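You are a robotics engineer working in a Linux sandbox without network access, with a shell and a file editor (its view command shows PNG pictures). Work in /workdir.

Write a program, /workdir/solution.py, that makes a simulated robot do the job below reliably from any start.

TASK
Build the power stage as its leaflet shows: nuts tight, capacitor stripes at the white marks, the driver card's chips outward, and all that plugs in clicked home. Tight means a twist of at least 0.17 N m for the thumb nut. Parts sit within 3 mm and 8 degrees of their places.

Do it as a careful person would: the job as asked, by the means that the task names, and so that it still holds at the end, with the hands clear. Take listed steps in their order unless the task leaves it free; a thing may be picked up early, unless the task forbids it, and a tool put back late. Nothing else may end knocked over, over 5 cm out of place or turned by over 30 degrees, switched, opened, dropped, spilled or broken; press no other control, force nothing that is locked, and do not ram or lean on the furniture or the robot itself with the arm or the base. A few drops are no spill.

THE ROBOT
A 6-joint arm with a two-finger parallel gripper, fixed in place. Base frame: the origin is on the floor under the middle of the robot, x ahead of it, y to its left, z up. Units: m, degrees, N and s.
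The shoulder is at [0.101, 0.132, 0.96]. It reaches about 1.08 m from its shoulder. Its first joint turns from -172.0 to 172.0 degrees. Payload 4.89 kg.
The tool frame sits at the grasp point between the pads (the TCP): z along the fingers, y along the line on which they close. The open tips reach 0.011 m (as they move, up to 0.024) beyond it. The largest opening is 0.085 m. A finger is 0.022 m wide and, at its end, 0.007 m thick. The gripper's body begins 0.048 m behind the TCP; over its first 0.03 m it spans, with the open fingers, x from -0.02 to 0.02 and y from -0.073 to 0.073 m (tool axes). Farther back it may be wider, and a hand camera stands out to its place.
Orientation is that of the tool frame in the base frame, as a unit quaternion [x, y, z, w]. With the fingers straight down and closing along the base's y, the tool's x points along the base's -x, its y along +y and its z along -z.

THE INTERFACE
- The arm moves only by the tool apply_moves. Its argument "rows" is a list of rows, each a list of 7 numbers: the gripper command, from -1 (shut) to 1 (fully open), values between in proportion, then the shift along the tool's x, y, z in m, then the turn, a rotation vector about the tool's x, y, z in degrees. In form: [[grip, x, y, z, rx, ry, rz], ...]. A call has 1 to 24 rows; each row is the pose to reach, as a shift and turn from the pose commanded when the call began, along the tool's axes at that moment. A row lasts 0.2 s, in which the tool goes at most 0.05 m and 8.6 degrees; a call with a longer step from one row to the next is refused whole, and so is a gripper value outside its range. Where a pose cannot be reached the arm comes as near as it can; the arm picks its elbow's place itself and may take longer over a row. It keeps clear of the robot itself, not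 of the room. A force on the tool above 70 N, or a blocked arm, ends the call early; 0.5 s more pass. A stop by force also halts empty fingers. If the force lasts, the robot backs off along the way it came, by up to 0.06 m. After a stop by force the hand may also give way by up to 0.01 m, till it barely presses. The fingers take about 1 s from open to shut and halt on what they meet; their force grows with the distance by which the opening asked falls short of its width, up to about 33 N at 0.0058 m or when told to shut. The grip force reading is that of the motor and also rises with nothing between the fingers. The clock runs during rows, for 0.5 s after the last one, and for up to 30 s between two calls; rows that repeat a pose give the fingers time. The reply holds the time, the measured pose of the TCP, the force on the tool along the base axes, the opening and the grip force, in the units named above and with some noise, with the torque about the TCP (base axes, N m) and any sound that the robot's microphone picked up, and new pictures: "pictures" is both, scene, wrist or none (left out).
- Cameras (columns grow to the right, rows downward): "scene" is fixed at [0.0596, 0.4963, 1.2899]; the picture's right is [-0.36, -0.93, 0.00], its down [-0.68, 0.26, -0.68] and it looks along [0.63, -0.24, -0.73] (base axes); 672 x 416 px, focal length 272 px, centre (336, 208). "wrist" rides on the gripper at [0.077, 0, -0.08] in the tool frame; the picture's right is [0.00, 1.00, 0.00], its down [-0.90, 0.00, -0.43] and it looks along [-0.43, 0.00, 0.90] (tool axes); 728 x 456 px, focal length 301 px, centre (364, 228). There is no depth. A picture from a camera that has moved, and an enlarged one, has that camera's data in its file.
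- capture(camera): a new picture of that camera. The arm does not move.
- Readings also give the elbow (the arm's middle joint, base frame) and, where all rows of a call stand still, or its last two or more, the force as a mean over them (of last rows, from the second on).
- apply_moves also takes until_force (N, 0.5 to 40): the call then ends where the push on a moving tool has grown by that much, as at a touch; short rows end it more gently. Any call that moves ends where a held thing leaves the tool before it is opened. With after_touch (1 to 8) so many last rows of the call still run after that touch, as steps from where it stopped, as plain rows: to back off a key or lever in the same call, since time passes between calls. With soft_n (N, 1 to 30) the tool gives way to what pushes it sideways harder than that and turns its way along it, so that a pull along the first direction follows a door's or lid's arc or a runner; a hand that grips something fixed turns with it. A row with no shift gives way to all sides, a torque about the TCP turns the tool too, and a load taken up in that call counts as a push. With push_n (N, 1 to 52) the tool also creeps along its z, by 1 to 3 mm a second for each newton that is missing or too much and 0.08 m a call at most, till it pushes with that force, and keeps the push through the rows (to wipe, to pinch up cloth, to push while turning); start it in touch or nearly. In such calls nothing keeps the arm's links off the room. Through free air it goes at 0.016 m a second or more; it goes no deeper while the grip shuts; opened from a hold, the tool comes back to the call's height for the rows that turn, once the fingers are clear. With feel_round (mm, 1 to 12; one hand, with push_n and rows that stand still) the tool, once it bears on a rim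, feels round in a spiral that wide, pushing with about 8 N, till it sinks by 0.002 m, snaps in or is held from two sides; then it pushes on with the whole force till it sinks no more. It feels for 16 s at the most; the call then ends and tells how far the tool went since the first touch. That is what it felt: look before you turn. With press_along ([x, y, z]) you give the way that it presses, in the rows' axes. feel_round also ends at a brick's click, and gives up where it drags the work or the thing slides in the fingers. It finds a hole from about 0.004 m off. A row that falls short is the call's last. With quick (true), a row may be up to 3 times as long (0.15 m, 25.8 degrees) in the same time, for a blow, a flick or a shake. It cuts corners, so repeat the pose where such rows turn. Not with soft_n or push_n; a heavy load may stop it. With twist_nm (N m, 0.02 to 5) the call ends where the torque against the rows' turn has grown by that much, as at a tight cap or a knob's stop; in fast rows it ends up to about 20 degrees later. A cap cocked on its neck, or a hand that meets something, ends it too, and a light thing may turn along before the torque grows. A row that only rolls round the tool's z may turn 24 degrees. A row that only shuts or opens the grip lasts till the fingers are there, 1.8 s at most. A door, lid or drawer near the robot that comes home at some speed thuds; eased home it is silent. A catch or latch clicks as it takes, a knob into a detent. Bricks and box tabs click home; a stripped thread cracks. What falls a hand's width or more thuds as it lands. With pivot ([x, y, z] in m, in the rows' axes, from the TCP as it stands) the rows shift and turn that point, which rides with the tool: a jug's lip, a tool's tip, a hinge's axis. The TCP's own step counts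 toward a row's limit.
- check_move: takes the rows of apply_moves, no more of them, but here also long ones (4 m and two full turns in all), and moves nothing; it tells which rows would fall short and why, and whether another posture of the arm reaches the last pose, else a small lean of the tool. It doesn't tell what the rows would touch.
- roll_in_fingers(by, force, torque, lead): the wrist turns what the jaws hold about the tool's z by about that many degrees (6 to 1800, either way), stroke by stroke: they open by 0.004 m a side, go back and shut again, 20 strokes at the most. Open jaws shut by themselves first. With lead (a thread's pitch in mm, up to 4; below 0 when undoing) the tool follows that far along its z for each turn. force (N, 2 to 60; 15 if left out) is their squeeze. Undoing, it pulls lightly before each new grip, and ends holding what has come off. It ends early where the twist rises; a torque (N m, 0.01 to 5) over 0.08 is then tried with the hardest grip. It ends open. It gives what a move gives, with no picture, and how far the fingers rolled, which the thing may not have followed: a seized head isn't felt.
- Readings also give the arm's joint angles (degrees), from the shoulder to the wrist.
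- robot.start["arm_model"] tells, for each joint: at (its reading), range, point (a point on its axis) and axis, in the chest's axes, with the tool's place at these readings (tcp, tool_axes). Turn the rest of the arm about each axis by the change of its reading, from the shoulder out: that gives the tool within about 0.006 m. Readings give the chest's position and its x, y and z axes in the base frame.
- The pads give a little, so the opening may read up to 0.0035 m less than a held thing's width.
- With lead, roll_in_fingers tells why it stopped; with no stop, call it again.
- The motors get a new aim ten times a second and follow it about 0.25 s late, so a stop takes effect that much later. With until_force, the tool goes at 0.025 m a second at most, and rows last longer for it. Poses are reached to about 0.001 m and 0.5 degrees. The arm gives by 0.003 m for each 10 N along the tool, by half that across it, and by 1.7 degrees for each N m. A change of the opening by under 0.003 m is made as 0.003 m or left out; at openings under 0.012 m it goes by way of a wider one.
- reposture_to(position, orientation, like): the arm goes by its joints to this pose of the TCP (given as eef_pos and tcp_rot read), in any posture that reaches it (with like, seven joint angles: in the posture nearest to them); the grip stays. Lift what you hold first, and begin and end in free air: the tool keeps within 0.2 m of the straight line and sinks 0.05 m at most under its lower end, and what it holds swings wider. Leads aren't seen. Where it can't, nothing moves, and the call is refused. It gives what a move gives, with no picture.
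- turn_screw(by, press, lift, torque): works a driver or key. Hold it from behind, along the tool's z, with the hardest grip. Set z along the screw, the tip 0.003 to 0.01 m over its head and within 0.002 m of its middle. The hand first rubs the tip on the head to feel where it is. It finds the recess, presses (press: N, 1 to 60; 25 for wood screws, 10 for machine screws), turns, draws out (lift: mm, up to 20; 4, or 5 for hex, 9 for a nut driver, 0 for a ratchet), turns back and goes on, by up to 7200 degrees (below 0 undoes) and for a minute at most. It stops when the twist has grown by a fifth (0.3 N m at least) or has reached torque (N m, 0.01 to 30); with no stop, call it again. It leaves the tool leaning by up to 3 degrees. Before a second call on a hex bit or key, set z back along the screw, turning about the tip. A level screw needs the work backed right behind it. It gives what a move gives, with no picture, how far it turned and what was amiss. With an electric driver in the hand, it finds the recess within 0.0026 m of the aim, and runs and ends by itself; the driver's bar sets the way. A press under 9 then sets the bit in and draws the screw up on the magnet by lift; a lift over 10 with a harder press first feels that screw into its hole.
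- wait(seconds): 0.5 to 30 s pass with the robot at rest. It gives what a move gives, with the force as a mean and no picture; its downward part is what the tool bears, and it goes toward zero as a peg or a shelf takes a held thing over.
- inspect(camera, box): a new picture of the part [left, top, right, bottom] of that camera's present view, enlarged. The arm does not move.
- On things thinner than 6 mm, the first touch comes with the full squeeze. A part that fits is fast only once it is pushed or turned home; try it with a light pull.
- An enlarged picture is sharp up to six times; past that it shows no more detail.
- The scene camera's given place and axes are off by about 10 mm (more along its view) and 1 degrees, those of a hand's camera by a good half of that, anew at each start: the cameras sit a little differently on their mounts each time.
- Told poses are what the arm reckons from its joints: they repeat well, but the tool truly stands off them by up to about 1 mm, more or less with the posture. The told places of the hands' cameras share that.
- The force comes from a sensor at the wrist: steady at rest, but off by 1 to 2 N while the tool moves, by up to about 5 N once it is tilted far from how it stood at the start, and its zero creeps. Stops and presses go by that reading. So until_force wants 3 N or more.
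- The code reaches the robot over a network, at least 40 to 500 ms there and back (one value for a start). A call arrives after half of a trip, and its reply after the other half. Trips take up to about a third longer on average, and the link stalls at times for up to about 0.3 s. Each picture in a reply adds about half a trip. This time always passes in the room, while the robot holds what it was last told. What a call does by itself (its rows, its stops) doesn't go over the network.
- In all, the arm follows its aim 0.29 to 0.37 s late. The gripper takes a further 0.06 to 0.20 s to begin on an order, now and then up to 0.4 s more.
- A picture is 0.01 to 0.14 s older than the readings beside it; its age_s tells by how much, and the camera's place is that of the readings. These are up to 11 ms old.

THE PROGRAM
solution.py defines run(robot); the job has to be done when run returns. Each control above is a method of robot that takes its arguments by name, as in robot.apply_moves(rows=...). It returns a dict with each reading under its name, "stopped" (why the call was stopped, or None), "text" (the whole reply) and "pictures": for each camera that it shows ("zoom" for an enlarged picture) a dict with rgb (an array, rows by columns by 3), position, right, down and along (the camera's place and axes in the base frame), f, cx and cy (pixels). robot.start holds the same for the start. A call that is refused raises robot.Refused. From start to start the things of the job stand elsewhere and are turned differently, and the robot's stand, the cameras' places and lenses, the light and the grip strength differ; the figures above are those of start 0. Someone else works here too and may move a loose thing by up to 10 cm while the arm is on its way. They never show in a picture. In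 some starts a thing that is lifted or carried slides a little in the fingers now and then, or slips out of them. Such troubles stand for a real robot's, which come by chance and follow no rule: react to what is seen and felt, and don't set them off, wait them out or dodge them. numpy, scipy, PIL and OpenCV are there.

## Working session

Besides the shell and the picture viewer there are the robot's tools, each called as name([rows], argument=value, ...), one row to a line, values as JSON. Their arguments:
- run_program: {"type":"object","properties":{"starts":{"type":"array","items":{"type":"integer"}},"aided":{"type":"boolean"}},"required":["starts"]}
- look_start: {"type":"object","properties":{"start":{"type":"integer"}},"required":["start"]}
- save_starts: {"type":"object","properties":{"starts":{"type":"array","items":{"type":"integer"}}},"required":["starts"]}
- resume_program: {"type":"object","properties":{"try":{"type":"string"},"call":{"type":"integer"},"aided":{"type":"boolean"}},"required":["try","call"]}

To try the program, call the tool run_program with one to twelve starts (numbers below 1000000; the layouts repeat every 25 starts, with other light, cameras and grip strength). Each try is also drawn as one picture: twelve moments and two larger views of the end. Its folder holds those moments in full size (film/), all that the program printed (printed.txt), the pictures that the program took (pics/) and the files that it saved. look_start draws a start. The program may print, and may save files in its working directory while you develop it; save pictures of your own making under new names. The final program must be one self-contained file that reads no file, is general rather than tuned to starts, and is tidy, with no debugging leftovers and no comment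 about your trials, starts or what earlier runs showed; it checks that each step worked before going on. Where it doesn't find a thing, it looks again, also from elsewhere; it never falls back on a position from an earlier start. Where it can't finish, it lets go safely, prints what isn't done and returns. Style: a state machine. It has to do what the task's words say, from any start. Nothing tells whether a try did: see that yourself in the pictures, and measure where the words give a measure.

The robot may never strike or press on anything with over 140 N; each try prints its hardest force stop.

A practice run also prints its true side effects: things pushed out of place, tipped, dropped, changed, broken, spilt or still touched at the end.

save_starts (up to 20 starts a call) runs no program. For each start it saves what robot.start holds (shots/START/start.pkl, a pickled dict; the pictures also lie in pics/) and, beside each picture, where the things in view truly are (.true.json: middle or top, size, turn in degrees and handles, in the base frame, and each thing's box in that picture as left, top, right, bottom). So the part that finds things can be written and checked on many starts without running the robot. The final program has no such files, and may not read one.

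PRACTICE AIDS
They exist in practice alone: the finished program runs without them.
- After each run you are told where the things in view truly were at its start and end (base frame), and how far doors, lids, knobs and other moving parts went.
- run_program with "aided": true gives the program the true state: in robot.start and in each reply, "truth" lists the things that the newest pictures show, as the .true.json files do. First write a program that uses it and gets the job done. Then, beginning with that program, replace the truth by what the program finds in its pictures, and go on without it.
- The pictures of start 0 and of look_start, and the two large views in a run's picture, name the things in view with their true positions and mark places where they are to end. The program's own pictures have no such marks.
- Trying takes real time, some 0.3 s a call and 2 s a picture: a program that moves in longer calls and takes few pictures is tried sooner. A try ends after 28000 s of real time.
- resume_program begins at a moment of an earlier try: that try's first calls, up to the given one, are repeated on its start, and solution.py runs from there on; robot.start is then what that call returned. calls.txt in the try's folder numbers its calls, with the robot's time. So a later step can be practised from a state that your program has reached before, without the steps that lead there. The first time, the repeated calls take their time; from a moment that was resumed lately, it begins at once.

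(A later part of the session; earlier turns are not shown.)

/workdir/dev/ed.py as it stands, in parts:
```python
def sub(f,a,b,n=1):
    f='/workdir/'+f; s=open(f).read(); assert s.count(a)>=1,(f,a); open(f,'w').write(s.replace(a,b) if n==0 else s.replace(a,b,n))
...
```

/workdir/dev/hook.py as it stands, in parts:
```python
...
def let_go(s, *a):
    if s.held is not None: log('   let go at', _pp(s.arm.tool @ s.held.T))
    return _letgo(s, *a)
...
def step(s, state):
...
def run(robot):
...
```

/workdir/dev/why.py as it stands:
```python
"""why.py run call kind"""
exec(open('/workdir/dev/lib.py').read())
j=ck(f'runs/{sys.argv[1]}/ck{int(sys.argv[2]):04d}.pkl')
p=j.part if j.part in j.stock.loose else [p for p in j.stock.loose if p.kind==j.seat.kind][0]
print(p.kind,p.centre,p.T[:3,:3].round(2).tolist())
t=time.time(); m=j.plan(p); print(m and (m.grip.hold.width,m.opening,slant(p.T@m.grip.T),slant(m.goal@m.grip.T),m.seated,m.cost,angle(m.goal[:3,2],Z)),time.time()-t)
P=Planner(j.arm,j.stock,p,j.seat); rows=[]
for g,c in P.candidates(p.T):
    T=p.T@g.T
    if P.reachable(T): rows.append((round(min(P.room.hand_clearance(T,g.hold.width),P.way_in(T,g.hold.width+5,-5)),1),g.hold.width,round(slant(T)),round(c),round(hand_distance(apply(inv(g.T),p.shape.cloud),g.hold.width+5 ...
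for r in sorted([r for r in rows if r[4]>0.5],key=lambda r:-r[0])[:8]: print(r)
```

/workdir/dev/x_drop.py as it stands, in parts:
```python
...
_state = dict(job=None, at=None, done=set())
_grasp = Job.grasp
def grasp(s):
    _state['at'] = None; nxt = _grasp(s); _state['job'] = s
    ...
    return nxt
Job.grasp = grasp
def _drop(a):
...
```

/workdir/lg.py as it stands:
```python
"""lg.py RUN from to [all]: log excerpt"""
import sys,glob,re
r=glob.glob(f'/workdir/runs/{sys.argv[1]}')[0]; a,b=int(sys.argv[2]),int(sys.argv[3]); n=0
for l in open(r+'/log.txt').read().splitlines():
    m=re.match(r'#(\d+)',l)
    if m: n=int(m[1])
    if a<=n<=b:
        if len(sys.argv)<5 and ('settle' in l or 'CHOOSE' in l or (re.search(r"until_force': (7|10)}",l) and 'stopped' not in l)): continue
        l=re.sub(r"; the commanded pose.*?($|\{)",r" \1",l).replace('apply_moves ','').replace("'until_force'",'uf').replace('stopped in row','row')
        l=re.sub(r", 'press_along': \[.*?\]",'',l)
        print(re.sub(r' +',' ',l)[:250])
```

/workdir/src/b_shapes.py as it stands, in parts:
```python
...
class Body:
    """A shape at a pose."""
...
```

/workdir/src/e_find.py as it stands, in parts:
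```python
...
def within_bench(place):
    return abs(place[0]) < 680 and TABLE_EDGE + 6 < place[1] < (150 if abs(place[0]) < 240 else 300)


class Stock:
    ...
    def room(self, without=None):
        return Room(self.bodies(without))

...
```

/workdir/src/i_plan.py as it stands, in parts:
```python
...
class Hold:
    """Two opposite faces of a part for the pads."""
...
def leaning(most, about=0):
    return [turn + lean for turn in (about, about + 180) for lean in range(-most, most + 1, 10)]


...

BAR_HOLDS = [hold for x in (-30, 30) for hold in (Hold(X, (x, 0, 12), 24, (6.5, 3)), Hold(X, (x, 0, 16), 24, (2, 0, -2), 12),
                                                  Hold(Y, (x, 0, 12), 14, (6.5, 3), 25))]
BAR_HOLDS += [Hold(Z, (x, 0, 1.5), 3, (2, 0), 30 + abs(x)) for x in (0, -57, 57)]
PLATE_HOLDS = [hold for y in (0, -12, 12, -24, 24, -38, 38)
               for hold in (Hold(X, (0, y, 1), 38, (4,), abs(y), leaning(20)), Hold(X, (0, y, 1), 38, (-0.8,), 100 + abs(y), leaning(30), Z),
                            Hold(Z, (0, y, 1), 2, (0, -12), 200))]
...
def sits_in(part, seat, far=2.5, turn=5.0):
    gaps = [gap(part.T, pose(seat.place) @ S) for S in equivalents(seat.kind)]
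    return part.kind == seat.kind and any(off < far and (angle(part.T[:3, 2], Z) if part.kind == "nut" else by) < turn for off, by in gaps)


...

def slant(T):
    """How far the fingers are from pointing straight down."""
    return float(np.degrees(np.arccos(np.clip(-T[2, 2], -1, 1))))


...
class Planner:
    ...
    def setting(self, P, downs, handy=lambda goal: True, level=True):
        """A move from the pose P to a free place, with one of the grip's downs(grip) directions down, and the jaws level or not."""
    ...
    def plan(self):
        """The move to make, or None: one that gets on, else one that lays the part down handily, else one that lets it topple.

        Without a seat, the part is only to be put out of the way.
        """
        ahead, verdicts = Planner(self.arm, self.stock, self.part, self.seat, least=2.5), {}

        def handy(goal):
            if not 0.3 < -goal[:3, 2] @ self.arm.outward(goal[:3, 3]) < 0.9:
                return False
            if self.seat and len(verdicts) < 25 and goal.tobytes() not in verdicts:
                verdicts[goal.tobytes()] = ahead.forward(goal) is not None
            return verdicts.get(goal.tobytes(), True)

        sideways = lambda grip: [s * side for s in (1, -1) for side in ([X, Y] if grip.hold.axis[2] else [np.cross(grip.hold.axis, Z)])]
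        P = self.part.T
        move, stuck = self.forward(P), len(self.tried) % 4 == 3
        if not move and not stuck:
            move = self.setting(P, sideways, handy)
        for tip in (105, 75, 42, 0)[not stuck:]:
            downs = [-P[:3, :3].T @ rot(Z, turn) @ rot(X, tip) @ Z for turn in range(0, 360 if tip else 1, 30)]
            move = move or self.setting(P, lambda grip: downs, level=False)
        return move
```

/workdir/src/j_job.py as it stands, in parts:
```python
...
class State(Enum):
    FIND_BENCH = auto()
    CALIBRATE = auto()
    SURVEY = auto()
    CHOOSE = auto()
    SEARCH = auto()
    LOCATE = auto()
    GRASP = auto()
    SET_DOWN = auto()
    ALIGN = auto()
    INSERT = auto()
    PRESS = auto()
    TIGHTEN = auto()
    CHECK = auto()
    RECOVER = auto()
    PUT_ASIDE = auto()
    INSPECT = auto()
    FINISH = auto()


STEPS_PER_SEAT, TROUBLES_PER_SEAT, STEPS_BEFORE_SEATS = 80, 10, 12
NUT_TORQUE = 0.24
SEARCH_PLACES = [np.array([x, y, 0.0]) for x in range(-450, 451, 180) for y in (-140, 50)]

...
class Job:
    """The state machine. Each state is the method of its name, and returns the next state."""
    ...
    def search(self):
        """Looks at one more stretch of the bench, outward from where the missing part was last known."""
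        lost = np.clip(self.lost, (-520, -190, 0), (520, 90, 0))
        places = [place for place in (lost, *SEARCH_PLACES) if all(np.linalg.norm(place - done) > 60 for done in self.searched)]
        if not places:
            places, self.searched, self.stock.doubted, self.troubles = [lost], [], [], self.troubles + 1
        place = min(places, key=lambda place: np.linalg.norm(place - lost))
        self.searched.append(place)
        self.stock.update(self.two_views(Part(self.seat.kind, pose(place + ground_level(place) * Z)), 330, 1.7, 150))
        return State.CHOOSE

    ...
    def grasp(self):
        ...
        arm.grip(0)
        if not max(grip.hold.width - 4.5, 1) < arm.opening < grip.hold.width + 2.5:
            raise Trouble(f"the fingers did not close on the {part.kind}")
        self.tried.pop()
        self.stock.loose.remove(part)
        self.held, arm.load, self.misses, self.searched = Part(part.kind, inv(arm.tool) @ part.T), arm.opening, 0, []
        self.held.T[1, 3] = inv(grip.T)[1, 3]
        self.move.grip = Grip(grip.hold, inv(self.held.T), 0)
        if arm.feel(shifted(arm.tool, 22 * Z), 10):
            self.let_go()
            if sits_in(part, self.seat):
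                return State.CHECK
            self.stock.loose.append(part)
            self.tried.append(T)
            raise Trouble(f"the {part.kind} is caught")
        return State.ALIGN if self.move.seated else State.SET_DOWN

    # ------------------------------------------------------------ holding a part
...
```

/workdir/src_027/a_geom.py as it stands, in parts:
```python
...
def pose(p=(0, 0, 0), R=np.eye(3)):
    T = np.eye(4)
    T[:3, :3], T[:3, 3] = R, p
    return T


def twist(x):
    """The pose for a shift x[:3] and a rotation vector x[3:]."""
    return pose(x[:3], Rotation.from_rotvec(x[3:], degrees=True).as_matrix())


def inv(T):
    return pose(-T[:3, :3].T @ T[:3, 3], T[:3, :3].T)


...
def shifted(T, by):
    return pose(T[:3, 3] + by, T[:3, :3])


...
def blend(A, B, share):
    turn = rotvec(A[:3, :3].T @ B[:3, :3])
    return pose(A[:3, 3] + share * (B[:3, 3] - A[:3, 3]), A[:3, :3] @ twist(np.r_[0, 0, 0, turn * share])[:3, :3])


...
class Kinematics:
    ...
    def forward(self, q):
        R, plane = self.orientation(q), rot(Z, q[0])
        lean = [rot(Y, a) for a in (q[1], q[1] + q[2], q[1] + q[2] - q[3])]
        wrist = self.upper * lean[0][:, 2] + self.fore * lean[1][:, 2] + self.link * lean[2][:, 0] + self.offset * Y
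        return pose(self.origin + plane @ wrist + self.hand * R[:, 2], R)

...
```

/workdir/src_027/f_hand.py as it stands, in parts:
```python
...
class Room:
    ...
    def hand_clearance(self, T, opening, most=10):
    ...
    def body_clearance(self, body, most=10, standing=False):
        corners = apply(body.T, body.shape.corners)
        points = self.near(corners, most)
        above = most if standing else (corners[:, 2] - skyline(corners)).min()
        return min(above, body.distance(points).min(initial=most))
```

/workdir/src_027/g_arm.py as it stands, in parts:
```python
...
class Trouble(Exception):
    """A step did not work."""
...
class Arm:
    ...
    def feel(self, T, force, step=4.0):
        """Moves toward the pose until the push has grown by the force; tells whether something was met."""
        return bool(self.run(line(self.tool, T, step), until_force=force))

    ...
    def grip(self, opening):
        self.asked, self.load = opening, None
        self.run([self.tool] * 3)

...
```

View /workdir/pics/m.png

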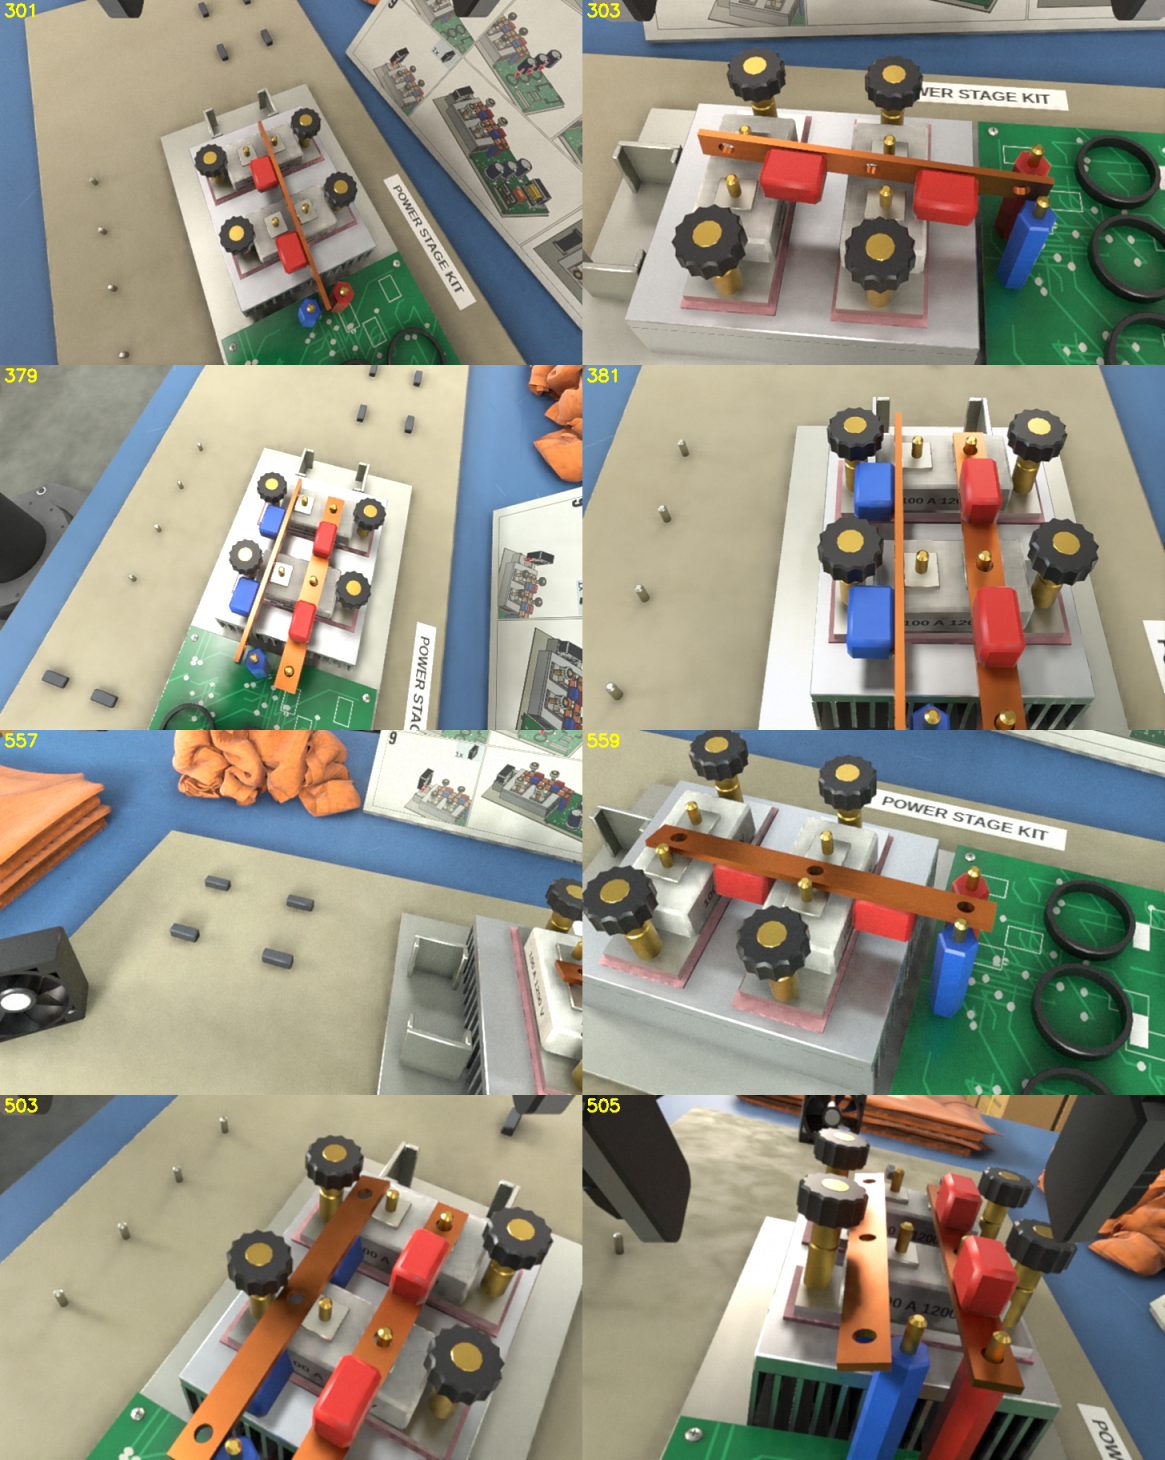

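```bash
cd /workdir && cat src/a_geom.py | sed -n 1,75p; grep -n "def distance" -A14 src/b_shapes.py; grep -n "levers\|cloud" src/b_shapes.py; cat dev/ed.py dev/t_rand.py; python3 lg.py 037_start35 495 520 | cut -c1-200
```

```text
from dataclasses import dataclass, replace
from enum import Enum, auto
from functools import cached_property, lru_cache

import numpy as np
import cv2
from scipy import ndimage, optimize
from scipy.spatial import ConvexHull, cKDTree
from scipy.spatial.transform import Rotation

# Lengths are in mm and angles in degrees throughout; the robot's metres are converted at the interface.
X, Y, Z = np.eye(3)


# ---------------------------------------------------------------- poses

def unit(v):
    v = np.asarray(v, float)
    return v / np.maximum(np.linalg.norm(v, axis=-1, keepdims=True), 1e-12)


def rot(axis, degrees):
    return Rotation.from_rotvec(unit(axis) * degrees, degrees=True).as_matrix()


def rotvec(R):
    return Rotation.from_matrix(R).as_rotvec(degrees=True)


def pose(p=(0, 0, 0), R=np.eye(3)):
    T = np.eye(4)
    T[:3, :3], T[:3, 3] = R, p
    return T


def twist(x):
    """The pose for a shift x[:3] and a rotation vector x[3:]."""
    return pose(x[:3], Rotation.from_rotvec(x[3:], degrees=True).as_matrix())


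def inv(T):
    return pose(-T[:3, :3].T @ T[:3, 3], T[:3, :3].T)


def apply(T, points):
    return np.asarray(points, float) @ T[:3, :3].T + T[:3, 3]


def shifted(T, by):
    return pose(T[:3, 3] + by, T[:3, :3])


def frame(y, z):
    """The rotation with this z axis and its y axis as near as may be to y."""
    z = unit(z)
    x = unit(np.cross(y, z))
    return np.column_stack([x, np.cross(z, x), z])


def angle(a, b):
    return float(np.degrees(np.arccos(np.clip(unit(a) @ unit(b), -1, 1))))


def gap(A, B):
    """Distance and turn between two poses."""
    return np.linalg.norm(A[:3, 3] - B[:3, 3]), np.linalg.norm(rotvec(A[:3, :3].T @ B[:3, :3]))


def heading(v):
    return float(np.degrees(np.arctan2(v[1], v[0])))


def wrap(a):
    return (a + 180) % 360 - 180

87:    def distance(self, points):
88-        """How far outside the points lie (a lower bound near corners); below 0 inside."""
89-        return np.maximum.reduceat(points @ self.planes[:, :3].T + self.planes[:, 3], self.first, axis=1).min(1)
90-
91-    def hides(self, points, eye):
92-        """Whether the shape lies between each point and the eye."""
93-        near = points @ self.planes[:, :3].T + self.planes[:, 3]
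94-        rise = (self.planes[:, :3] @ eye + self.planes[:, 3]) - near
95-        share = -near / np.where(np.abs(rise) < 1e-9, 1e-9, rise)
96-        enter = np.maximum.reduceat(np.where(rise < 0, share, 0), self.first, axis=1)
97-        leave = np.minimum.reduceat(np.where(rise >= 0, share, 1), self.first, axis=1)
98-        return (np.maximum(enter, 0) + 0.002 < np.minimum(leave, 1)).any(1)
99-
100-    @cached_property
101-    def edges(self):
--
151:    def distance(self, points):
152-        return self.shape.distance(apply(inv(self.T), points))
153-
154-    def hides(self, points, eye):
155-        rays = unit(points - eye)
156-        near = np.linalg.norm(np.cross(rays, self.centre - eye), axis=1) < self.shape.radius
157-        hidden, back = np.zeros(len(points), bool), inv(self.T)
158-        if near.any():
159-            hidden[near] = self.shape.hides(apply(back, points[near]), apply(back, eye))
160-        return hidden
84:        self.levers = np.sqrt((half ** 2).sum() - half ** 2)
122:    def cloud(self):
def sub(f,a,b,n=1):
    f='/workdir/'+f; s=open(f).read(); assert s.count(a)>=1,(f,a); open(f,'w').write(s.replace(a,b) if n==0 else s.replace(a,b,n))
A,B,C,D,E,F,G,H,I,J=['src/'+n+'.py' for n in 'a_geom b_shapes c_models d_vision e_find f_hand g_arm h_eyes i_plan j_job'.split()]
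"""planner on random resting poses"""
exec(open('/workdir/dev/lib.py').read())
from multiprocessing import Pool
class R: pass
def topple(kind,Rm):
    sh=KINDS[kind].shape; com={'nut':np.array([0,0,24.]),'red bar':np.array([0,0,5.]),'blue bar':np.array([0,0,5.]),'module':np.array([0,0,11.]),'card':np.array([0,-.5,27.])}.get(kind,sh.middle)
    c=sh.corners-com; d=Rm.T@-Z; d0=d.copy()
    for it in range(1500):
        h=c@d; w=np.exp((h-h.max())/0.05); g=(w@c)/w.sum(); g-=(g@d)*d; d=unit(d-g*(0.0004 if it<1000 else 0.00003))
    a=Rm@d
    return rot(np.cross(a,-Z)+1e-9*X,angle(a,-Z))@Rm
def rest(kind,Rm,xy):
    sh=KINDS[kind].shape; Rm=topple(kind,Rm); p=np.r_[xy,0]-Rm@sh.middle; pts=apply(pose(p,Rm),sh.corners)
    p[2]-=(pts[:,2]-ground_level(pts)).min(); return pose(p,Rm)
def job(a):
    si,seed=a; n=(1,2,4,6,8,9,11,14,18,19)[seed%10]; rng=np.random.default_rng(seed*100+si)
    S,st,th=pickle.load(open(f'runs/009_start{n}/survey.pkl','rb')); k=Stock(); seat=SEATS[si]
    k.loose=[Part(*a) for a in pickle.load(open(f'dev/stock{n}.pkl','rb'))]
    for s in SEATS[:si+1]:
        p=[p for p in k.loose if p.kind==s.kind][0]; k.loose.remove(p); start=p.centre
        if s is not seat: k.mounted.append(Part(s.kind,pose(s.place)))
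    r=R(); r.start=pickle.load(open(f'shots/{n}/start.pkl','rb')); arm=Arm(r); arm.station=st; room=k.room()
    for tr in range(200):
        xy=(start+(np.array(seat.place)-start)*rng.random()+rng.normal(0,35,3))[:2]
        p=Part(seat.kind,rest(seat.kind,Rotation.random(random_state=rng.integers(1e9)).as_matrix(),xy))
        pts=apply(p.T,p.shape.corners)
        if np.ptp(ground_level(pts))==0 and room.body_clearance(p,standing=True)>0.3 and xy[1]>-240 and all(o.distance(p.centre[None])[0]>0 for o in k.mounted): break
    k.loose.append(p); txt=f'{si} {seed} {p.kind} {p.centre.round()}'; tried=[]; t=time.time()
    for it in range(6):
        txt+=f' ({angle(p.T[:3,2],Z):.0f})'
        m=Planner(arm,k,p,seat,tried).plan()
        if not m: return False,txt+' FAIL'
        txt+=f' w{m.grip.hold.width:.0f} {slant(p.T@m.grip.T):.0f}>{slant(m.goal@m.grip.T):.0f} c{m.cost:.0f}'
        if m.seated: return it<3 and time.time()-t<40,txt+f' t{time.time()-t:.0f}'
        tried.append(m.goal@m.grip.T); p.T=rest(p.kind,m.goal[:3,:3],apply(m.goal,p.shape.middle)[:2]); p.T=max((p.T@S for S in equivalents(p.kind)),key=lambda T:round(T[2,2],3))
    return False,txt+' LOOP'
if __name__=='__main__':
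    seats=eval(sys.argv[1]); N=eval(sys.argv[2])
    with Pool(2) as P: out=P.map(job,[(s,i) for s in seats for i in N],1)
    print('\n'.join(t for ok,t in out if not ok or len(sys.argv)>3)); print(sum(ok for ok,t in out),len(out))
#495 t1949 SEARCH blue bar
 transformer [237. -53. 22.] 94; card [314. 60. 24.] 5; relay [432. -13. 7.] 87; fan [-401. -53. 30.] 1; capacitor [ 339. -166. 14.] 89; capacitor [ 400. -169. 17.] 86; capacitor [ 226. -121. 18.] 91;
#499 t1960 LOCATE blue bar
 blue bar [-45.59 -21.96 67.14] tilt 166.6 e0.78 c2.49 -> w14 o28 32>60 cost 122 goal [-277.26 -113.51 71. ]
#503 t1969 GRASP blue bar
 seen blue bar #505 ok d[-0.19 0.32 0.03] r0.0 e0.96 c1.53 a1.09
 #510 {uf: 10} p[ -5.23 -25.51 91.71] F[-0.78 -0.49 -2.5 ] w14.0 row 5: F was asked 
 let go at [-45.57 -23.74 85.46] r[ 0.66 178.31 20.54]
!! GRASP: the blue bar is caught
#512 t1992 RECOVER blue bar
 #514 {uf: 15} p[ 39.4 -43.76 167.01] F[-0.99 -0.7 -1.8 ] w28.1 
#514 t1997 LOCATE blue bar
 blue bar [-44.98 -19.74 67.98] tilt 163.6 e0.89 c2.64 -> w14 o22 33>60 cost 159 goal [-277.26 -113.51 71. ]
#518 t2006 GRASP blue bar
 seen blue bar #521 ok d[-0.02 0.53 0.03] r0.0 e0.92 c1.33 a1.12
 #526 {uf: 10} p[ -5.58 -23.74 92.01] F[-0.92 -0.77 -3.2 ] w14.0 row 5: F was asked 
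 let go at [-45.67 -21.87 85.63] r[ -0.05 176.94 25.49]
!! GRASP: the blue bar is caught
```

```bash
cd /workdir && python3 - <<'E'
exec(open('/workdir/dev/ed.py').read())
sub(I,'''BAR_HOLDS = [hold for x in (-30, 30) for hold in (Hold(X, (x, 0, 12), 24, (6.5, 3)), Hold(X, (x, 0, 16), 24, (2, 0, -2), 12),
                                                  Hold(Y, (x, 0, 12), 14, (6.5, 3), 25))]
BAR_HOLDS += [Hold(Z, (x, 0, 1.5), 3, (2, 0), 30 + abs(x)) for x in (0, -57, 57)]
''','''BAR_HOLDS = [hold for x in (-30, 30) for hold in (Hold(X, (x, 0, 12), 24, (6.5, 3)), Hold(X, (x, 0, 16), 24, (2, 0, -2), 12),
                                                  Hold(Y, (x, 0, 12), 14, (6.5, 3), 25), Hold(Z, (x, 0, 10.1), 20.2, (4, 0), 30))]
BAR_HOLDS += [Hold(Z, (x, 0, 1.5), 3, (2, 0), 30 + abs(x)) for x in (0, -57, 57, -66, 66)]
BAR_HOLDS += [Hold(Y, (x, 0, 1.5), 14, (4, 1), 50 + abs(x) / 2, leaning(10)) for x in range(-68, 69, 4)]
''')
sub(I,'''        sideways = lambda grip: [s * side for s in (1, -1) for side in ([X, Y] if grip.hold.axis[2] else [np.cross(grip.hold.axis, Z)])]
        P = self.part.T
        move, stuck = self.forward(P), len(self.tried) % 4 == 3
        if not move and not stuck:
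            move = self.setting(P, sideways, handy)
        for tip in (105, 75, 42, 0)[not stuck:]:
''','''        def sideways(grip):
            sides = [X, Y] if grip.hold.axis[2] else [np.cross(grip.hold.axis, Z)]
            return [s * side for s in (1, -1) for side in sides if np.ptp(self.part.shape.corners @ side) < 95]

        P = self.part.T
        move, stuck = self.forward(P), len(self.tried) % 4 == 3
        if not move and not stuck:
            move = self.setting(P, sideways, handy)
        cramped = self.room.body_clearance(self.part, standing=True) < 4
        for tip in (105,) * stuck + ((0, 42, 75) if cramped else (75, 42, 0)):
''')
sub(I,'''def slant(T):''','''def way_out(held, tool, opening, room, rng):
    """Tool poses that lift the held part with the sidestep and turn by which it best gets past what overhangs it."""
    middle = tool @ held.T @ pose(held.shape.middle)

    def way(step):
        turned = shifted(middle @ twist(np.r_[0, 0, 0, step[3:] * 45 / held.shape.levers]), step[:3]) @ inv(middle) @ tool
        return [blend(tool, shifted(turned, 4 * Z), share) for share in (0.35, 0.7)] + [shifted(turned, up * Z) for up in range(4, 29, 3)]

    def friction(step):
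        gaps = [(room.body_clearance(Body(held.shape, T @ held.T), 1.5, True), room.hand_clearance(T, opening, 1.5)) for T in way(step)]
        return np.square(1.5 - np.array(gaps)).sum() + 0.05 * np.linalg.norm(step)

    best = np.zeros(6)
    for spread in (3, 2, 1, 0.5):
        best = min([best, *(best + rng.normal(0, spread, (30, 6)) * (1, 1, 0.3, 2, 2, 2))], key=friction)
    return way(best)


def slant(T):''')
sub(J,'''        if arm.feel(shifted(arm.tool, 22 * Z), 10):
            self.let_go()
            if sits_in(part, self.seat):
                return State.CHECK
            self.stock.loose.append(part)
            self.tried.append(T)
            raise Trouble(f"the {part.kind} is caught")
        return State.ALIGN if self.move.seated else State.SET_DOWN
''','''        return State.LIFT

    def lift(self):
        """Lifts the part straight up, or else works it out; one that is fast in its seat stays there."""
        arm, part, start = self.arm, self.part, self.arm.tool
        caught = arm.feel(shifted(start, 22 * Z), 10)
        if caught and sits_in(part, self.seat):
            self.let_go()
            return State.CHECK
        if caught:
            arm.feel(start, 10)
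            caught = arm.run(way_out(self.held, arm.tool, arm.opening, self.stock.room(), self.rng), until_force=20)
        if caught:
            self.let_go()
            self.stock.loose.append(part)
            self.tried.append(start)
            raise Trouble(f"the {part.kind} is caught")
        return State.ALIGN if self.move.seated else State.SET_DOWN
''')
sub(J,'''    GRASP = auto()
''','''    GRASP = auto()
    LIFT = auto()
''')
sub(J,'STEPS_PER_SEAT, TROUBLES_PER_SEAT, STEPS_BEFORE_SEATS = 80,','STEPS_PER_SEAT, TROUBLES_PER_SEAT, STEPS_BEFORE_SEATS = 100,')
sub(J,'for x in range(-450, 451, 180) for y in (-140, 50)]','for x in range(-630, 631, 180) for y in (-140, 50)]')
sub(J,'np.clip(self.lost, (-520, -190, 0), (520, 90, 0))','np.clip(self.lost, (-630, -190, 0), (630, 90, 0))')
sub(E,'abs(place[0]) < 680','abs(place[0]) < 745')
sub('dev/x_drop.py','''_grasp = Job.grasp
def grasp(s):''','''_grasp = Job.lift
def lift(s):''')
sub('dev/x_drop.py','Job.grasp = grasp','Job.lift = lift')
E
grep -n "grasp\|GRASP" dev/hook.py; grep -n "def blend" -A8 src/a_geom.py; for a in "037_start29 301" "037_start31 379" "037_start33 557" "037_start35 499"; do python3 dev/why.py $a | head -4; done 2>&1 | cut -c1-200
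```

```text
100:    if state.name == 'LOCATE' and nxt is State.GRASP:
103:    if state.name == 'GRASP' and s.held: log(f'   w{s.arm.opening} held {_pp(s.held.T @ s.move.grip.T)} at {s.part.centre}')
77:def blend(A, B, share):
78-    turn = rotvec(A[:3, :3].T @ B[:3, :3])
79-    return pose(A[:3, 3] + share * (B[:3, 3] - A[:3, 3]), A[:3, :3] @ twist(np.r_[0, 0, 0, turn * share])[:3, :3])
80-
81-
82-# ---------------------------------------------------------------- kinematics
83-
84-class Kinematics:
85-    """Closed-form kinematics of the six-joint arm in its elbow-up, wrist-down posture (base frame)."""
red bar [-51.498  -6.243  79.87 ] [[-1.0, -0.03, -0.06], [0.06, 0.06, -1.0], [0.04, -1.0, -0.06]]
(20.2, 34.2, 4.155934341852699, 0.0, False, np.float64(50.391354984482156), 90.0) 7.490931272506714
(np.float64(7.4), 20.2, 22, 47, np.float64(2.5), (0, 34.2))
(np.float64(7.4), 20.2, 22, 47, np.float64(2.5), (0, 34.2))
blue bar [-49.924 -31.556  80.462] [[-1.0, 0.0, -0.01], [0.01, -0.19, -0.98], [-0.0, -0.98, 0.19]]
(20.2, 34.2, 14.650735594268669, 9.999999999999975, False, np.float64(70.03478199318562), 90.0) 8.469544410705566
(np.float64(4.9), 20.2, 41, 68, np.float64(2.5), (np.float64(0.7744758365362259), 34.2))
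(np.float64(4.9), 20.2, 41, 68, np.float64(2.5), (np.float64(0.7744758365362259), 34.2))
red bar [-20.163  -4.904  67.173] [[1.0, -0.06, 0.04], [-0.06, -1.0, -0.06], [0.05, 0.06, -1.0]]
(14, 28, 4.464914237405389, 4.4649142374055515, False, np.float64(73.7775266850067), 175.53508576259443) 8.460201740264893
(10, 14, 8, 94, np.float64(2.5), (0, 28))
(10, 14, 8, 94, np.float64(2.5), (0, 28))
blue bar [-52.203 -32.132  73.983] [[1.0, -0.05, 0.04], [-0.05, -0.99, 0.14], [0.04, -0.14, -0.99]]
(14, 28, 19.711696300843652, 19.711696300843574, False, np.float64(77.72740010415758), 171.42792870960113) 7.160459041595459
(10, 14, 11, 82, np.float64(2.5), (0, 28))
(10, 14, 11, 82, np.float64(2.5), (0, 28))
```

```bash
cd /workdir && cat dev/hook.py mk.py
```

```text
# ======== development hooks
import pickle, time, os, builtins, traceback
np.set_printoptions(suppress=True, linewidth=200, precision=2)
_log = open('log.txt', 'w', buffering=1)
def log(*a): builtins.print(*a, file=_log)
def print(*a):
    log('!!', *a)
    if str(a[0]).startswith(('Not done', 'The power', 'Traceback')): builtins.print(*a)
LIMIT = 1100
class Proxy:
    def __init__(s, r): s.r, s.start, s.Refused, s.n, s.arm = r, r.start, r.Refused, 0, None
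    def __getattr__(s, name):
        def call(**k):
            s.n += 1
            if s.n > LIMIT: raise RuntimeError('call limit')
            out = getattr(s.r, name)(**k)
            if name not in ('inspect', 'capture') and s.arm is not None:
                opts = {a: b for a, b in k.items() if a not in ('rows', 'press_along')}
                extra = {a: b for a, b in out.items() if not a.startswith('stopped') and a not in ('stopped','text','t','eef_pos','tcp_rot','contact_force','mean force','wrist_torque','grip_width','gripper_force','joint angles','elbow','pictures','chest position','chest axes','truth',"joints allow a turn about the tool's z of")}
                p = apply(inv(s.arm.station), np.array(out['eef_pos']) * 1000)
                if opts or out['stopped'] or extra or np.linalg.norm(out['contact_force']) > 6:
                    log(f"   #{s.n} {name} {opts} p{p} F{s.arm.station[:3,:3].T @ out['contact_force']} w{out['grip_width']*1000:.1f} {(out['stopped'] or '').replace('the force on the tool changed by as much as', 'F')[:170]} {extra or ''}")
                if name == 'roll_in_fingers' and VERBOSE: log(out['wrist_torque'], out['text'].split('1.0]]')[-1])
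            return out
        return call
def _over(v, bs, name, depth=None):
    im = v.rgb.copy()
    for b in bs:
        for p in v.project(apply(b.T, Outline(v, b, depth).rows[:, :3]))[0]:
            cv2.circle(im, (int(p[0] * 16), int(p[1] * 16)), 10, (255, 0, 255), -1, cv2.LINE_AA, 4)
    cv2.imwrite(name, np.ascontiguousarray(im[::-1, ::-1, ::-1]))
def _pp(T): return f"{T[:3,3]} r{rotvec(T[:3,:3])}"
_picture = Arm.picture
def picture(s, *a, **k):
    v = _picture(s, *a, **k); s.last = v; v.n = s.robot.n
    with open('views.pkl', 'ab') as f: pickle.dump(dict(n=v.n, f=v.f, pr=v.principal, T=v.T, tool=s.tool, w=s.opening), f)
    return v
Arm.picture = picture
_sight = Job.sight
def sight(s, *a):
    before = s.held.T.copy()
    try: return _sight(s, *a)
    finally:
        d = s.held.T @ inv(before)
        log(f"   sight #{s.arm.last.n} moved {apply(s.held.T, s.held.shape.middle) - apply(before, s.held.shape.middle)} r{rotvec(d[:3,:3])} e{s.held.edges:.2f}")
        _over(s.arm.last, [Body(s.held.shape, s.arm.tool @ s.held.T)] + ([CHASSIS] if s.move.seated else []), f'o{s.arm.last.n:04d}.jpg')
Job.sight = sight
_off = Job.seat_offset
def seat_offset(s, v):
    o = _off(s, v); log('   offset', o); return o
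Job.seat_offset = seat_offset
_rate = Search.rate
def rate(s, part):
    Search.last = _rate(s, part); return part
Search.rate = rate
_seen = Job.seen
def seen(s, part, views, *a):
    out = _seen(s, part, views, *a); f = Search.last
    log(f"   seen {part.kind} #{views[-1].n} {'ok' if out else 'NO'} d{f.centre - part.centre} r{gap(f.T, part.T)[1]:.1f} e{f.edges:.2f} c{f.colour:.2f} a{f.area / f.shape.least_area:.2f}")
    if not out: _over(views[-1], [f], f'o{views[-1].n:04d}.jpg')
    return out
Job.seen = seen
_letgo = Job.let_go
def let_go(s, *a):
    if s.held is not None: log('   let go at', _pp(s.arm.tool @ s.held.T))
    return _letgo(s, *a)
Job.let_go = let_go
_settle = Arm.settle
def settle(s, T, *a):
    n = s.robot.n; _settle(s, T, *a); log(f'   settle x{s.robot.n - n} err {s.tool[:3,3] - T[:3,3]} {gap(s.tool, T)[1]:.2f}')
Arm.settle = settle
def _dump(j, state):
    d = {k: v for k, v in j.__dict__.items() if k not in ('robot', 'arm')}; d['views'] = []
    a = {k: v for k, v in j.arm.__dict__.items() if k not in ('robot', 'reply', 'last')}
    shapes = {id(k.shape): n for n, k in KINDS.items()}
    class P(pickle.Pickler):
        def persistent_id(s, o):
            if isinstance(o, Shape): return ('shape', shapes[id(o)])
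            if isinstance(o, type) and globals().get(o.__name__) is o and o.__module__ == __name__: return ('class', o.__name__)
    with open(f'ck{j.robot.n:04d}.pkl', 'wb') as f: P(f).dump((state.name, d, a, j.robot.n, j.robot.start['arm_model']))
def _load(data):
    import io
    class U(pickle.Unpickler):
        def persistent_load(s, p): return KINDS[p[1]].shape if p[0] == 'shape' else globals()[p[1]]
    return U(io.BytesIO(data)).load()
_step = Job.step
def step(s, state):
    if state.name not in ('FIND_BENCH', 'CALIBRATE'):
        try: _dump(s, state)
        except Exception as e: log('dump failed', e)
    log(f"#{s.robot.n} t{s.arm.reply.get('t', 0):.0f} {state.name} {s.seat.kind if s.seat else ''}")
    if STOP and s.seat and eval(STOP): return None
    t0 = time.process_time(); nxt = _step(s, state); t0 = time.process_time() - t0
    if t0 > 20: log(f'   cpu {t0:.0f}')
    if state.name == 'INSERT' and s.held: log(f'   height {s.height():.1f}')
    if state.name == 'CALIBRATE': log('   station', s.arm.station.tolist(), 'mount', _pp(s.arm.mount))
    if state.name in ('SURVEY', 'SEARCH'): log('   ', '; '.join(f'{p.kind} {p.centre.round()} {angle(p.T[:3,2],Z):.0f}' for p in s.stock.loose), [k for k in KINDS if s.stock.missing(k)])
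    if state.name == 'LOCATE' and nxt is State.GRASP:
        p, m = s.part, s.move
        log(f'   {p.kind} {p.centre} tilt {angle(p.T[:3,2],Z):.1f} e{p.edges:.2f} c{p.colour:.2f} -> w{m.grip.hold.width} o{m.opening:.0f} {slant(p.T@m.grip.T):.0f}>{slant(m.goal@m.grip.T):.0f} cost {m.cost:.0f} goal {m.goal[:3,3]}')
    if state.name == 'GRASP' and s.held: log(f'   w{s.arm.opening} held {_pp(s.held.T @ s.move.grip.T)} at {s.part.centre}')
    return nxt
Job.step = step
def run(robot):
    r = Proxy(robot); state = State.FIND_BENCH
    if RESUME:
        import base64
        name, d, a, r.n, model = _load(base64.b64decode(RESUME[min(RESUME, key=lambda t: abs(t - robot.start['t']))]))
        j = Job.__new__(Job); j.__dict__.update(d); j.robot = r; j.arm = Arm.__new__(Arm); j.arm.__dict__.update(a); j.arm.robot = r; j.arm.reply = robot.start
        r.start = dict(robot.start, arm_model=model); state = State[name]
        if PATCH: exec(PATCH, globals(), dict(j=j))
    else: j = Job(r)
    r.arm = j.arm
    try: j.run(state)
    except Exception: print(traceback.format_exc())
"""mk.py [final] [ck=027_start44:759,...] [stop=expr|kind] [patch=code] [extra=file]"""
import sys,glob,base64,re
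a=dict(x.split('=',1) if '=' in x else (x,1) for x in sys.argv[1:])
s=''.join(open(f).read() for f in sorted(glob.glob('/workdir/src/*.py')))
if 'final' not in a:
    R={}
    for c in a['ck'].split(',') if 'ck' in a else ():
        r,n=c.split(':'); t=re.findall(rf'^#{n} t(\d+) ',open(f'/workdir/runs/{r}/log.txt').read(),re.M)[-1]
        R[int(t)]=base64.b64encode(open(f'/workdir/runs/{r}/ck{int(n):04d}.pkl','rb').read())
    if a.get('stop')=='kind': a['stop']='s.seat.kind != s.first'; a['patch']='j.first=j.seat.kind;'+a.get('patch','')
    s+=f"\nRESUME={R!r}\nSTOP={a.get('stop')!r}\nPATCH={a.get('patch')!r}\nVERBOSE={'v' in a}\n"+open('/workdir/dev/hook.py').read()
    if 'extra' in a: s+='\n'+open(a['extra']).read()
compile(s,'solution.py','exec'); open('/workdir/solution.py','w').write(s)
```

```bash
cd /workdir && python3 lg.py 037_start33 474 560 | cut -c1-170 | grep -v "^ transformer\|^ card" | head -60; python3 mk.py ck=037_start29:301,037_start31:379,037_start33:557,037_start35:499,037_start25:593 stop=kind
```

```text
#476 t1981 ALIGN red bar
 sight #478 moved [-0.12 -0.22 0.05] r[-0.12 -0.07 0.17] e0.91
 offset [-0.35 -0.17 0.05]
!! ALIGN: dropped on purpose
#483 t1992 RECOVER red bar
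 #485 {uf: 15} p[-75.46 12.89 195.89] F[-0.21 0.49 -1.3 ] w0.0 
#485 t1996 SEARCH red bar
#489 t2003 SEARCH red bar
#493 t2017 SEARCH red bar
#497 t2027 SEARCH red bar
#501 t2041 LOCATE red bar
!! The red bar is not where it was.
#505 t2050 SEARCH red bar
#509 t2063 SEARCH red bar
#513 t2071 SEARCH red bar
#517 t2082 SEARCH red bar
#521 t2090 SEARCH red bar
#525 t2098 SEARCH red bar
#529 t2108 SEARCH red bar
#533 t2118 SEARCH red bar
#537 t2128 SEARCH red bar
#541 t2142 SEARCH red bar
#545 t2153 SEARCH red bar
#549 t2162 SEARCH red bar
#553 t2170 SEARCH red bar
#557 t2178 LOCATE red bar
!! LOCATE: no way to take the red bar
```

resume_program(try="037_start29", call=301)

```text
start 29: the program ran to its end; ended at 1454 s after 57 calls; force stops 0; side effects: none; picture: runs/038_start29/film.png
truly, at the start (base frame, m): pink insulator plate middle [0.401, 0.726, 0.759], turned -45.0 degrees; white switching module middle [0.298, 0.617, 0.769], turned -41.0 degrees; pink insulator plate middle [0.348, 0.779, 0.759], turned -45.0 degrees; white switching module middle [0.249, 0.666, 0.769], turned -51.0 degrees; small square fan middle [0.159, 0.771, 0.752], turned -13.0 degrees; thumb nut middle [0.378, 0.634, 0.76], turned 89.0 degrees; thumb nut middle [0.373, 0.486, 0.77], turned -45.0 degrees; thumb nut middle [0.425, 0.457, 0.76], turned -144.0 degrees; thumb nut middle [0.408, 0.396, 0.759], turned -151.0 degrees; red bus bar middle [0.556, 0.337, 0.766], turned -45.0 degrees; blue bus bar middle [0.525, 0.305, 0.766], turned -45.0 degrees; striped capacitor middle [0.684, 0.289, 0.768], turned -89.0 degrees; striped capacitor middle [0.684, 0.181, 0.775], turned -10.0 degrees; striped capacitor middle [0.752, 0.126, 0.768], turned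 -125.0 degrees; main transformer middle [0.793, 0.078, 0.767], turned 168.0 degrees; orange start relay middle [0.828, 0.217, 0.761], turned 169.0 degrees
truly, at the end (base frame, m): pink insulator plate middle [0.532, 0.539, 0.797], turned -45.0 degrees; white switching module middle [0.532, 0.539, 0.817], turned -45.0 degrees; pink insulator plate middle [0.49, 0.581, 0.797], turned -45.0 degrees; white switching module middle [0.49, 0.581, 0.817], turned 135.0 degrees; small square fan middle [0.159, 0.771, 0.752], turned -13.0 degrees; thumb nut middle [0.518, 0.61, 0.823], turned 80.0 degrees; thumb nut middle [0.56, 0.567, 0.823], turned 166.0 degrees; thumb nut middle [0.461, 0.553, 0.823], turned 126.0 degrees; thumb nut middle [0.504, 0.511, 0.823], turned 24.0 degrees; red bus bar middle [0.54, 0.548, 0.835], turned 135.0 degrees; striped capacitor middle [0.684, 0.29, 0.768], turned -89.0 degrees; orange start relay middle [0.828, 0.217, 0.761], turned 169.0 degrees; green driver card middle [0.825, 0.33, 0.776], turned -45.0 degrees; power chassis middle [0.564, 0.507, 0.793], turned -45.0 degrees; long kitting board middle [0.539, 0.482, 0.751], turned -45.0 degrees; power stage leaflet middle [0.739, 0.712, 0.873], turned -38.0 degrees
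```

resume_program(try="037_start31", call=379)

```text
start 31: the program ran to its end; ended at 1703 s after 58 calls; force stops 0; side effects: none; picture: runs/039_start31/film.png
truly, at the start (base frame, m): pink insulator plate middle [0.436, 0.691, 0.759], turned -45.0 degrees; white switching module middle [0.334, 0.581, 0.769], turned -41.0 degrees; pink insulator plate middle [0.383, 0.744, 0.759], turned -45.0 degrees; white switching module middle [0.284, 0.631, 0.769], turned -51.0 degrees; small square fan middle [0.222, 0.726, 0.777], turned -166.0 degrees; thumb nut middle [0.378, 0.535, 0.76], turned 175.0 degrees; thumb nut middle [0.425, 0.477, 0.76], turned -91.0 degrees; thumb nut middle [0.443, 0.415, 0.77], turned -45.0 degrees; thumb nut middle [0.493, 0.383, 0.76], turned -106.0 degrees; red bus bar middle [0.592, 0.302, 0.766], turned -45.0 degrees; blue bus bar middle [0.52, 0.262, 0.756], turned -83.0 degrees; striped capacitor middle [0.627, 0.102, 0.758], turned -127.0 degrees; striped capacitor middle [0.72, 0.146, 0.775], turned -10.0 degrees; striped capacitor middle [0.844, 0.041, 0.758], turned -79.0 degrees; main transformer middle [0.774, 0.275, 0.772], turned 15.0 degrees; orange start relay middle [0.73, 0.205, 0.761], turned 138.0 degrees
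truly, at the end (base frame, m): pink insulator plate middle [0.567, 0.504, 0.797], turned -45.0 degrees; white switching module middle [0.567, 0.503, 0.817], turned -44.0 degrees; pink insulator plate middle [0.524, 0.546, 0.797], turned -45.0 degrees; white switching module middle [0.525, 0.546, 0.817], turned 135.0 degrees; small square fan middle [0.221, 0.728, 0.776], turned -166.0 degrees; thumb nut middle [0.496, 0.518, 0.823], turned 126.0 degrees; thumb nut middle [0.553, 0.574, 0.823], turned 79.0 degrees; thumb nut middle [0.595, 0.532, 0.823], turned -60.0 degrees; thumb nut middle [0.539, 0.475, 0.823], turned 2.0 degrees; red bus bar middle [0.576, 0.512, 0.835], turned -45.0 degrees; blue bus bar middle [0.559, 0.495, 0.835], turned 135.0 degrees; striped capacitor middle [0.627, 0.102, 0.758], turned -127.0 degrees; power chassis middle [0.599, 0.472, 0.793], turned -45.0 degrees; long kitting board middle [0.574, 0.447, 0.751], turned -45.0 degrees; power stage leaflet middle [0.799, 0.646, 0.873], turned -45.0 degrees
```

resume_program(try="037_start33", call=557)

```text
start 33: the program ran to its end; ended at 2346 s after 47 calls; force stops 0; side effects: none; picture: runs/040_start33/film.png
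truly, at the start (base frame, m): pink insulator plate middle [0.472, 0.797, 0.759], turned -45.0 degrees; white switching module middle [0.369, 0.687, 0.769], turned -41.0 degrees; pink insulator plate middle [0.419, 0.85, 0.759], turned -45.0 degrees; white switching module middle [0.32, 0.737, 0.769], turned -51.0 degrees; small square fan middle [0.298, 0.812, 0.78], turned -99.0 degrees; thumb nut middle [0.374, 0.591, 0.76], turned -106.0 degrees; thumb nut middle [0.456, 0.582, 0.76], turned -169.0 degrees; thumb nut middle [0.479, 0.521, 0.77], turned -45.0 degrees; thumb nut middle [0.527, 0.455, 0.76], turned -124.0 degrees; red bus bar middle [0.627, 0.408, 0.766], turned -45.0 degrees; blue bus bar middle [0.595, 0.376, 0.766], turned -45.0 degrees; striped capacitor middle [0.826, 0.457, 0.768], turned 77.0 degrees; striped capacitor middle [0.88, 0.362, 0.768], turned -12.0 degrees; striped capacitor middle [0.925, 0.319, 0.768], turned 180.0 degrees; main transformer middle [0.839, 0.121, 0.762], turned -18.0 degrees; orange start relay middle [0.898, 0.207, 0.756], turned 63.0 degrees
truly, at the end (base frame, m): pink insulator plate middle [0.601, 0.609, 0.797], turned -45.0 degrees; white switching module middle [0.56, 0.652, 0.817], turned -45.0 degrees; pink insulator plate middle [0.56, 0.652, 0.797], turned 135.0 degrees; white switching module middle [0.602, 0.61, 0.817], turned -45.0 degrees; small square fan middle [0.298, 0.812, 0.78], turned -99.0 degrees; thumb nut middle [0.531, 0.624, 0.823], turned 130.0 degrees; thumb nut middle [0.588, 0.68, 0.823], turned -163.0 degrees; thumb nut middle [0.63, 0.638, 0.823], turned 139.0 degrees; thumb nut middle [0.574, 0.581, 0.823], turned 68.0 degrees; red bus bar middle [0.599, 0.606, 0.82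], turned -45.0 degrees; blue bus bar middle [0.597, 0.378, 0.766], turned -42.0 degrees; striped capacitor middle [0.826, 0.457, 0.768], turned 77.0 degrees; striped capacitor middle [0.88, 0.362, 0.768], turned -12.0 degrees; striped capacitor middle [0.925, 0.319, 0.768], turned 179.0 degrees; main transformer middle [0.839, 0.121, 0.762], turned -18.0 degrees; orange start relay middle [0.901, 0.204, 0.751], turned 61.0 degrees
Not done: red bar, blue bar, capacitor, capacitor, capacitor, relay, transformer, card, fan.
```

resume_program(try="037_start35", call=499)

```text
start 35: the program ran to its end; ended at 2203 s after 83 calls; force stops 0; side effects: none; picture: runs/041_start35/film.png
truly, at the start (base frame, m): pink insulator plate middle [0.507, 0.762, 0.759], turned -45.0 degrees; white switching module middle [0.404, 0.652, 0.769], turned -41.0 degrees; pink insulator plate middle [0.454, 0.815, 0.759], turned -45.0 degrees; white switching module middle [0.314, 0.683, 0.769], turned 177.0 degrees; small square fan middle [0.348, 0.786, 0.78], turned -37.0 degrees; thumb nut middle [0.418, 0.582, 0.76], turned 10.0 degrees; thumb nut middle [0.479, 0.521, 0.77], turned -45.0 degrees; thumb nut middle [0.514, 0.486, 0.77], turned -45.0 degrees; thumb nut middle [0.553, 0.434, 0.76], turned 54.0 degrees; red bus bar middle [0.663, 0.373, 0.766], turned -45.0 degrees; blue bus bar middle [0.631, 0.341, 0.766], turned -45.0 degrees; striped capacitor middle [0.744, 0.298, 0.767], turned -117.0 degrees; striped capacitor middle [0.789, 0.188, 0.767], turned 163.0 degrees; striped capacitor middle [0.832, 0.139, 0.767], turned 145.0 degrees; main transformer middle [0.801, 0.338, 0.772], turned -30.0 degrees; orange start relay middle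 [0.959, 0.234, 0.761], turned 71.0 degrees
truly, at the end (base frame, m): pink insulator plate middle [0.638, 0.574, 0.797], turned -45.0 degrees; white switching module middle [0.596, 0.617, 0.817], turned 135.0 degrees; pink insulator plate middle [0.595, 0.616, 0.797], turned -45.0 degrees; white switching module middle [0.638, 0.574, 0.817], turned 135.0 degrees; small square fan middle [0.348, 0.786, 0.78], turned -37.0 degrees; thumb nut middle [0.624, 0.645, 0.823], turned -50.0 degrees; thumb nut middle [0.609, 0.546, 0.823], turned -86.0 degrees; thumb nut middle [0.666, 0.602, 0.823], turned -36.0 degrees; thumb nut middle [0.567, 0.588, 0.823], turned 122.0 degrees; red bus bar middle [0.646, 0.583, 0.835], turned 135.0 degrees; blue bus bar middle [0.629, 0.566, 0.835], turned -45.0 degrees; orange start relay middle [0.959, 0.234, 0.761], turned 71.0 degrees; green driver card middle [0.931, 0.366, 0.776], turned -45.0 degrees; power chassis middle [0.669, 0.542, 0.793], turned -45.0 degrees; long kitting board middle [0.645, 0.518, 0.751], turned -45.0 degrees; power stage leaflet middle [0.893, 0.737, 0.873], turned -51.0 degrees
```

resume_program(try="037_start25", call=593)

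```text
start 25: the program ran to its end; ended at 2406 s after 178 calls; force stops 0; side effects: none; picture: runs/042_start25/film.png
truly, at the start (base frame, m): pink insulator plate middle [0.507, 0.762, 0.759], turned -45.0 degrees; white switching module middle [0.404, 0.652, 0.769], turned -41.0 degrees; pink insulator plate middle [0.454, 0.815, 0.759], turned -45.0 degrees; white switching module middle [0.295, 0.697, 0.769], turned -146.0 degrees; small square fan middle [0.348, 0.786, 0.78], turned -37.0 degrees; thumb nut middle [0.411, 0.526, 0.76], turned -86.0 degrees; thumb nut middle [0.479, 0.521, 0.77], turned -45.0 degrees; thumb nut middle [0.514, 0.486, 0.77], turned -45.0 degrees; thumb nut middle [0.569, 0.464, 0.76], turned -121.0 degrees; red bus bar middle [0.663, 0.373, 0.766], turned -45.0 degrees; blue bus bar middle [0.631, 0.341, 0.766], turned -45.0 degrees; striped capacitor middle [0.769, 0.286, 0.768], turned -153.0 degrees; striped capacitor middle [0.765, 0.176, 0.767], turned -60.0 degrees; striped capacitor middle [0.933, 0.233, 0.768], turned 131.0 degrees; main transformer middle [0.909, 0.114, 0.762], turned -132.0 degrees; orange start relay middle [0.882, 0.179, 0.761], turned 39.0 degrees
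truly, at the end (base frame, m): pink insulator plate middle [0.596, 0.616, 0.797], turned -45.0 degrees; white switching module middle [0.595, 0.616, 0.817], turned -45.0 degrees; pink insulator plate middle [0.637, 0.573, 0.797], turned -45.0 degrees; white switching module middle [0.638, 0.573, 0.817], turned -45.0 degrees; small square fan middle [0.348, 0.786, 0.78], turned -37.0 degrees; thumb nut middle [0.609, 0.546, 0.823], turned -124.0 degrees; thumb nut middle [0.666, 0.602, 0.823], turned -99.0 degrees; thumb nut middle [0.624, 0.645, 0.823], turned 145.0 degrees; thumb nut middle [0.567, 0.588, 0.823], turned 141.0 degrees; red bus bar middle [0.646, 0.582, 0.835], turned -45.0 degrees; blue bus bar middle [0.629, 0.565, 0.835], turned -45.0 degrees; striped capacitor middle [0.754, 0.525, 0.793], turned -44.0 degrees; striped capacitor middle [0.721, 0.491, 0.793], turned -44.0 degrees; striped capacitor middle [1.158, -0.006, 0.758], turned 133.0 degrees; main transformer middle [0.909, 0.114, 0.762], turned -132.0 degrees; orange start relay middle [0.882, 0.179, 0.761], turned 39.0 degrees
Not done: capacitor, relay, transformer, card, fan.
```

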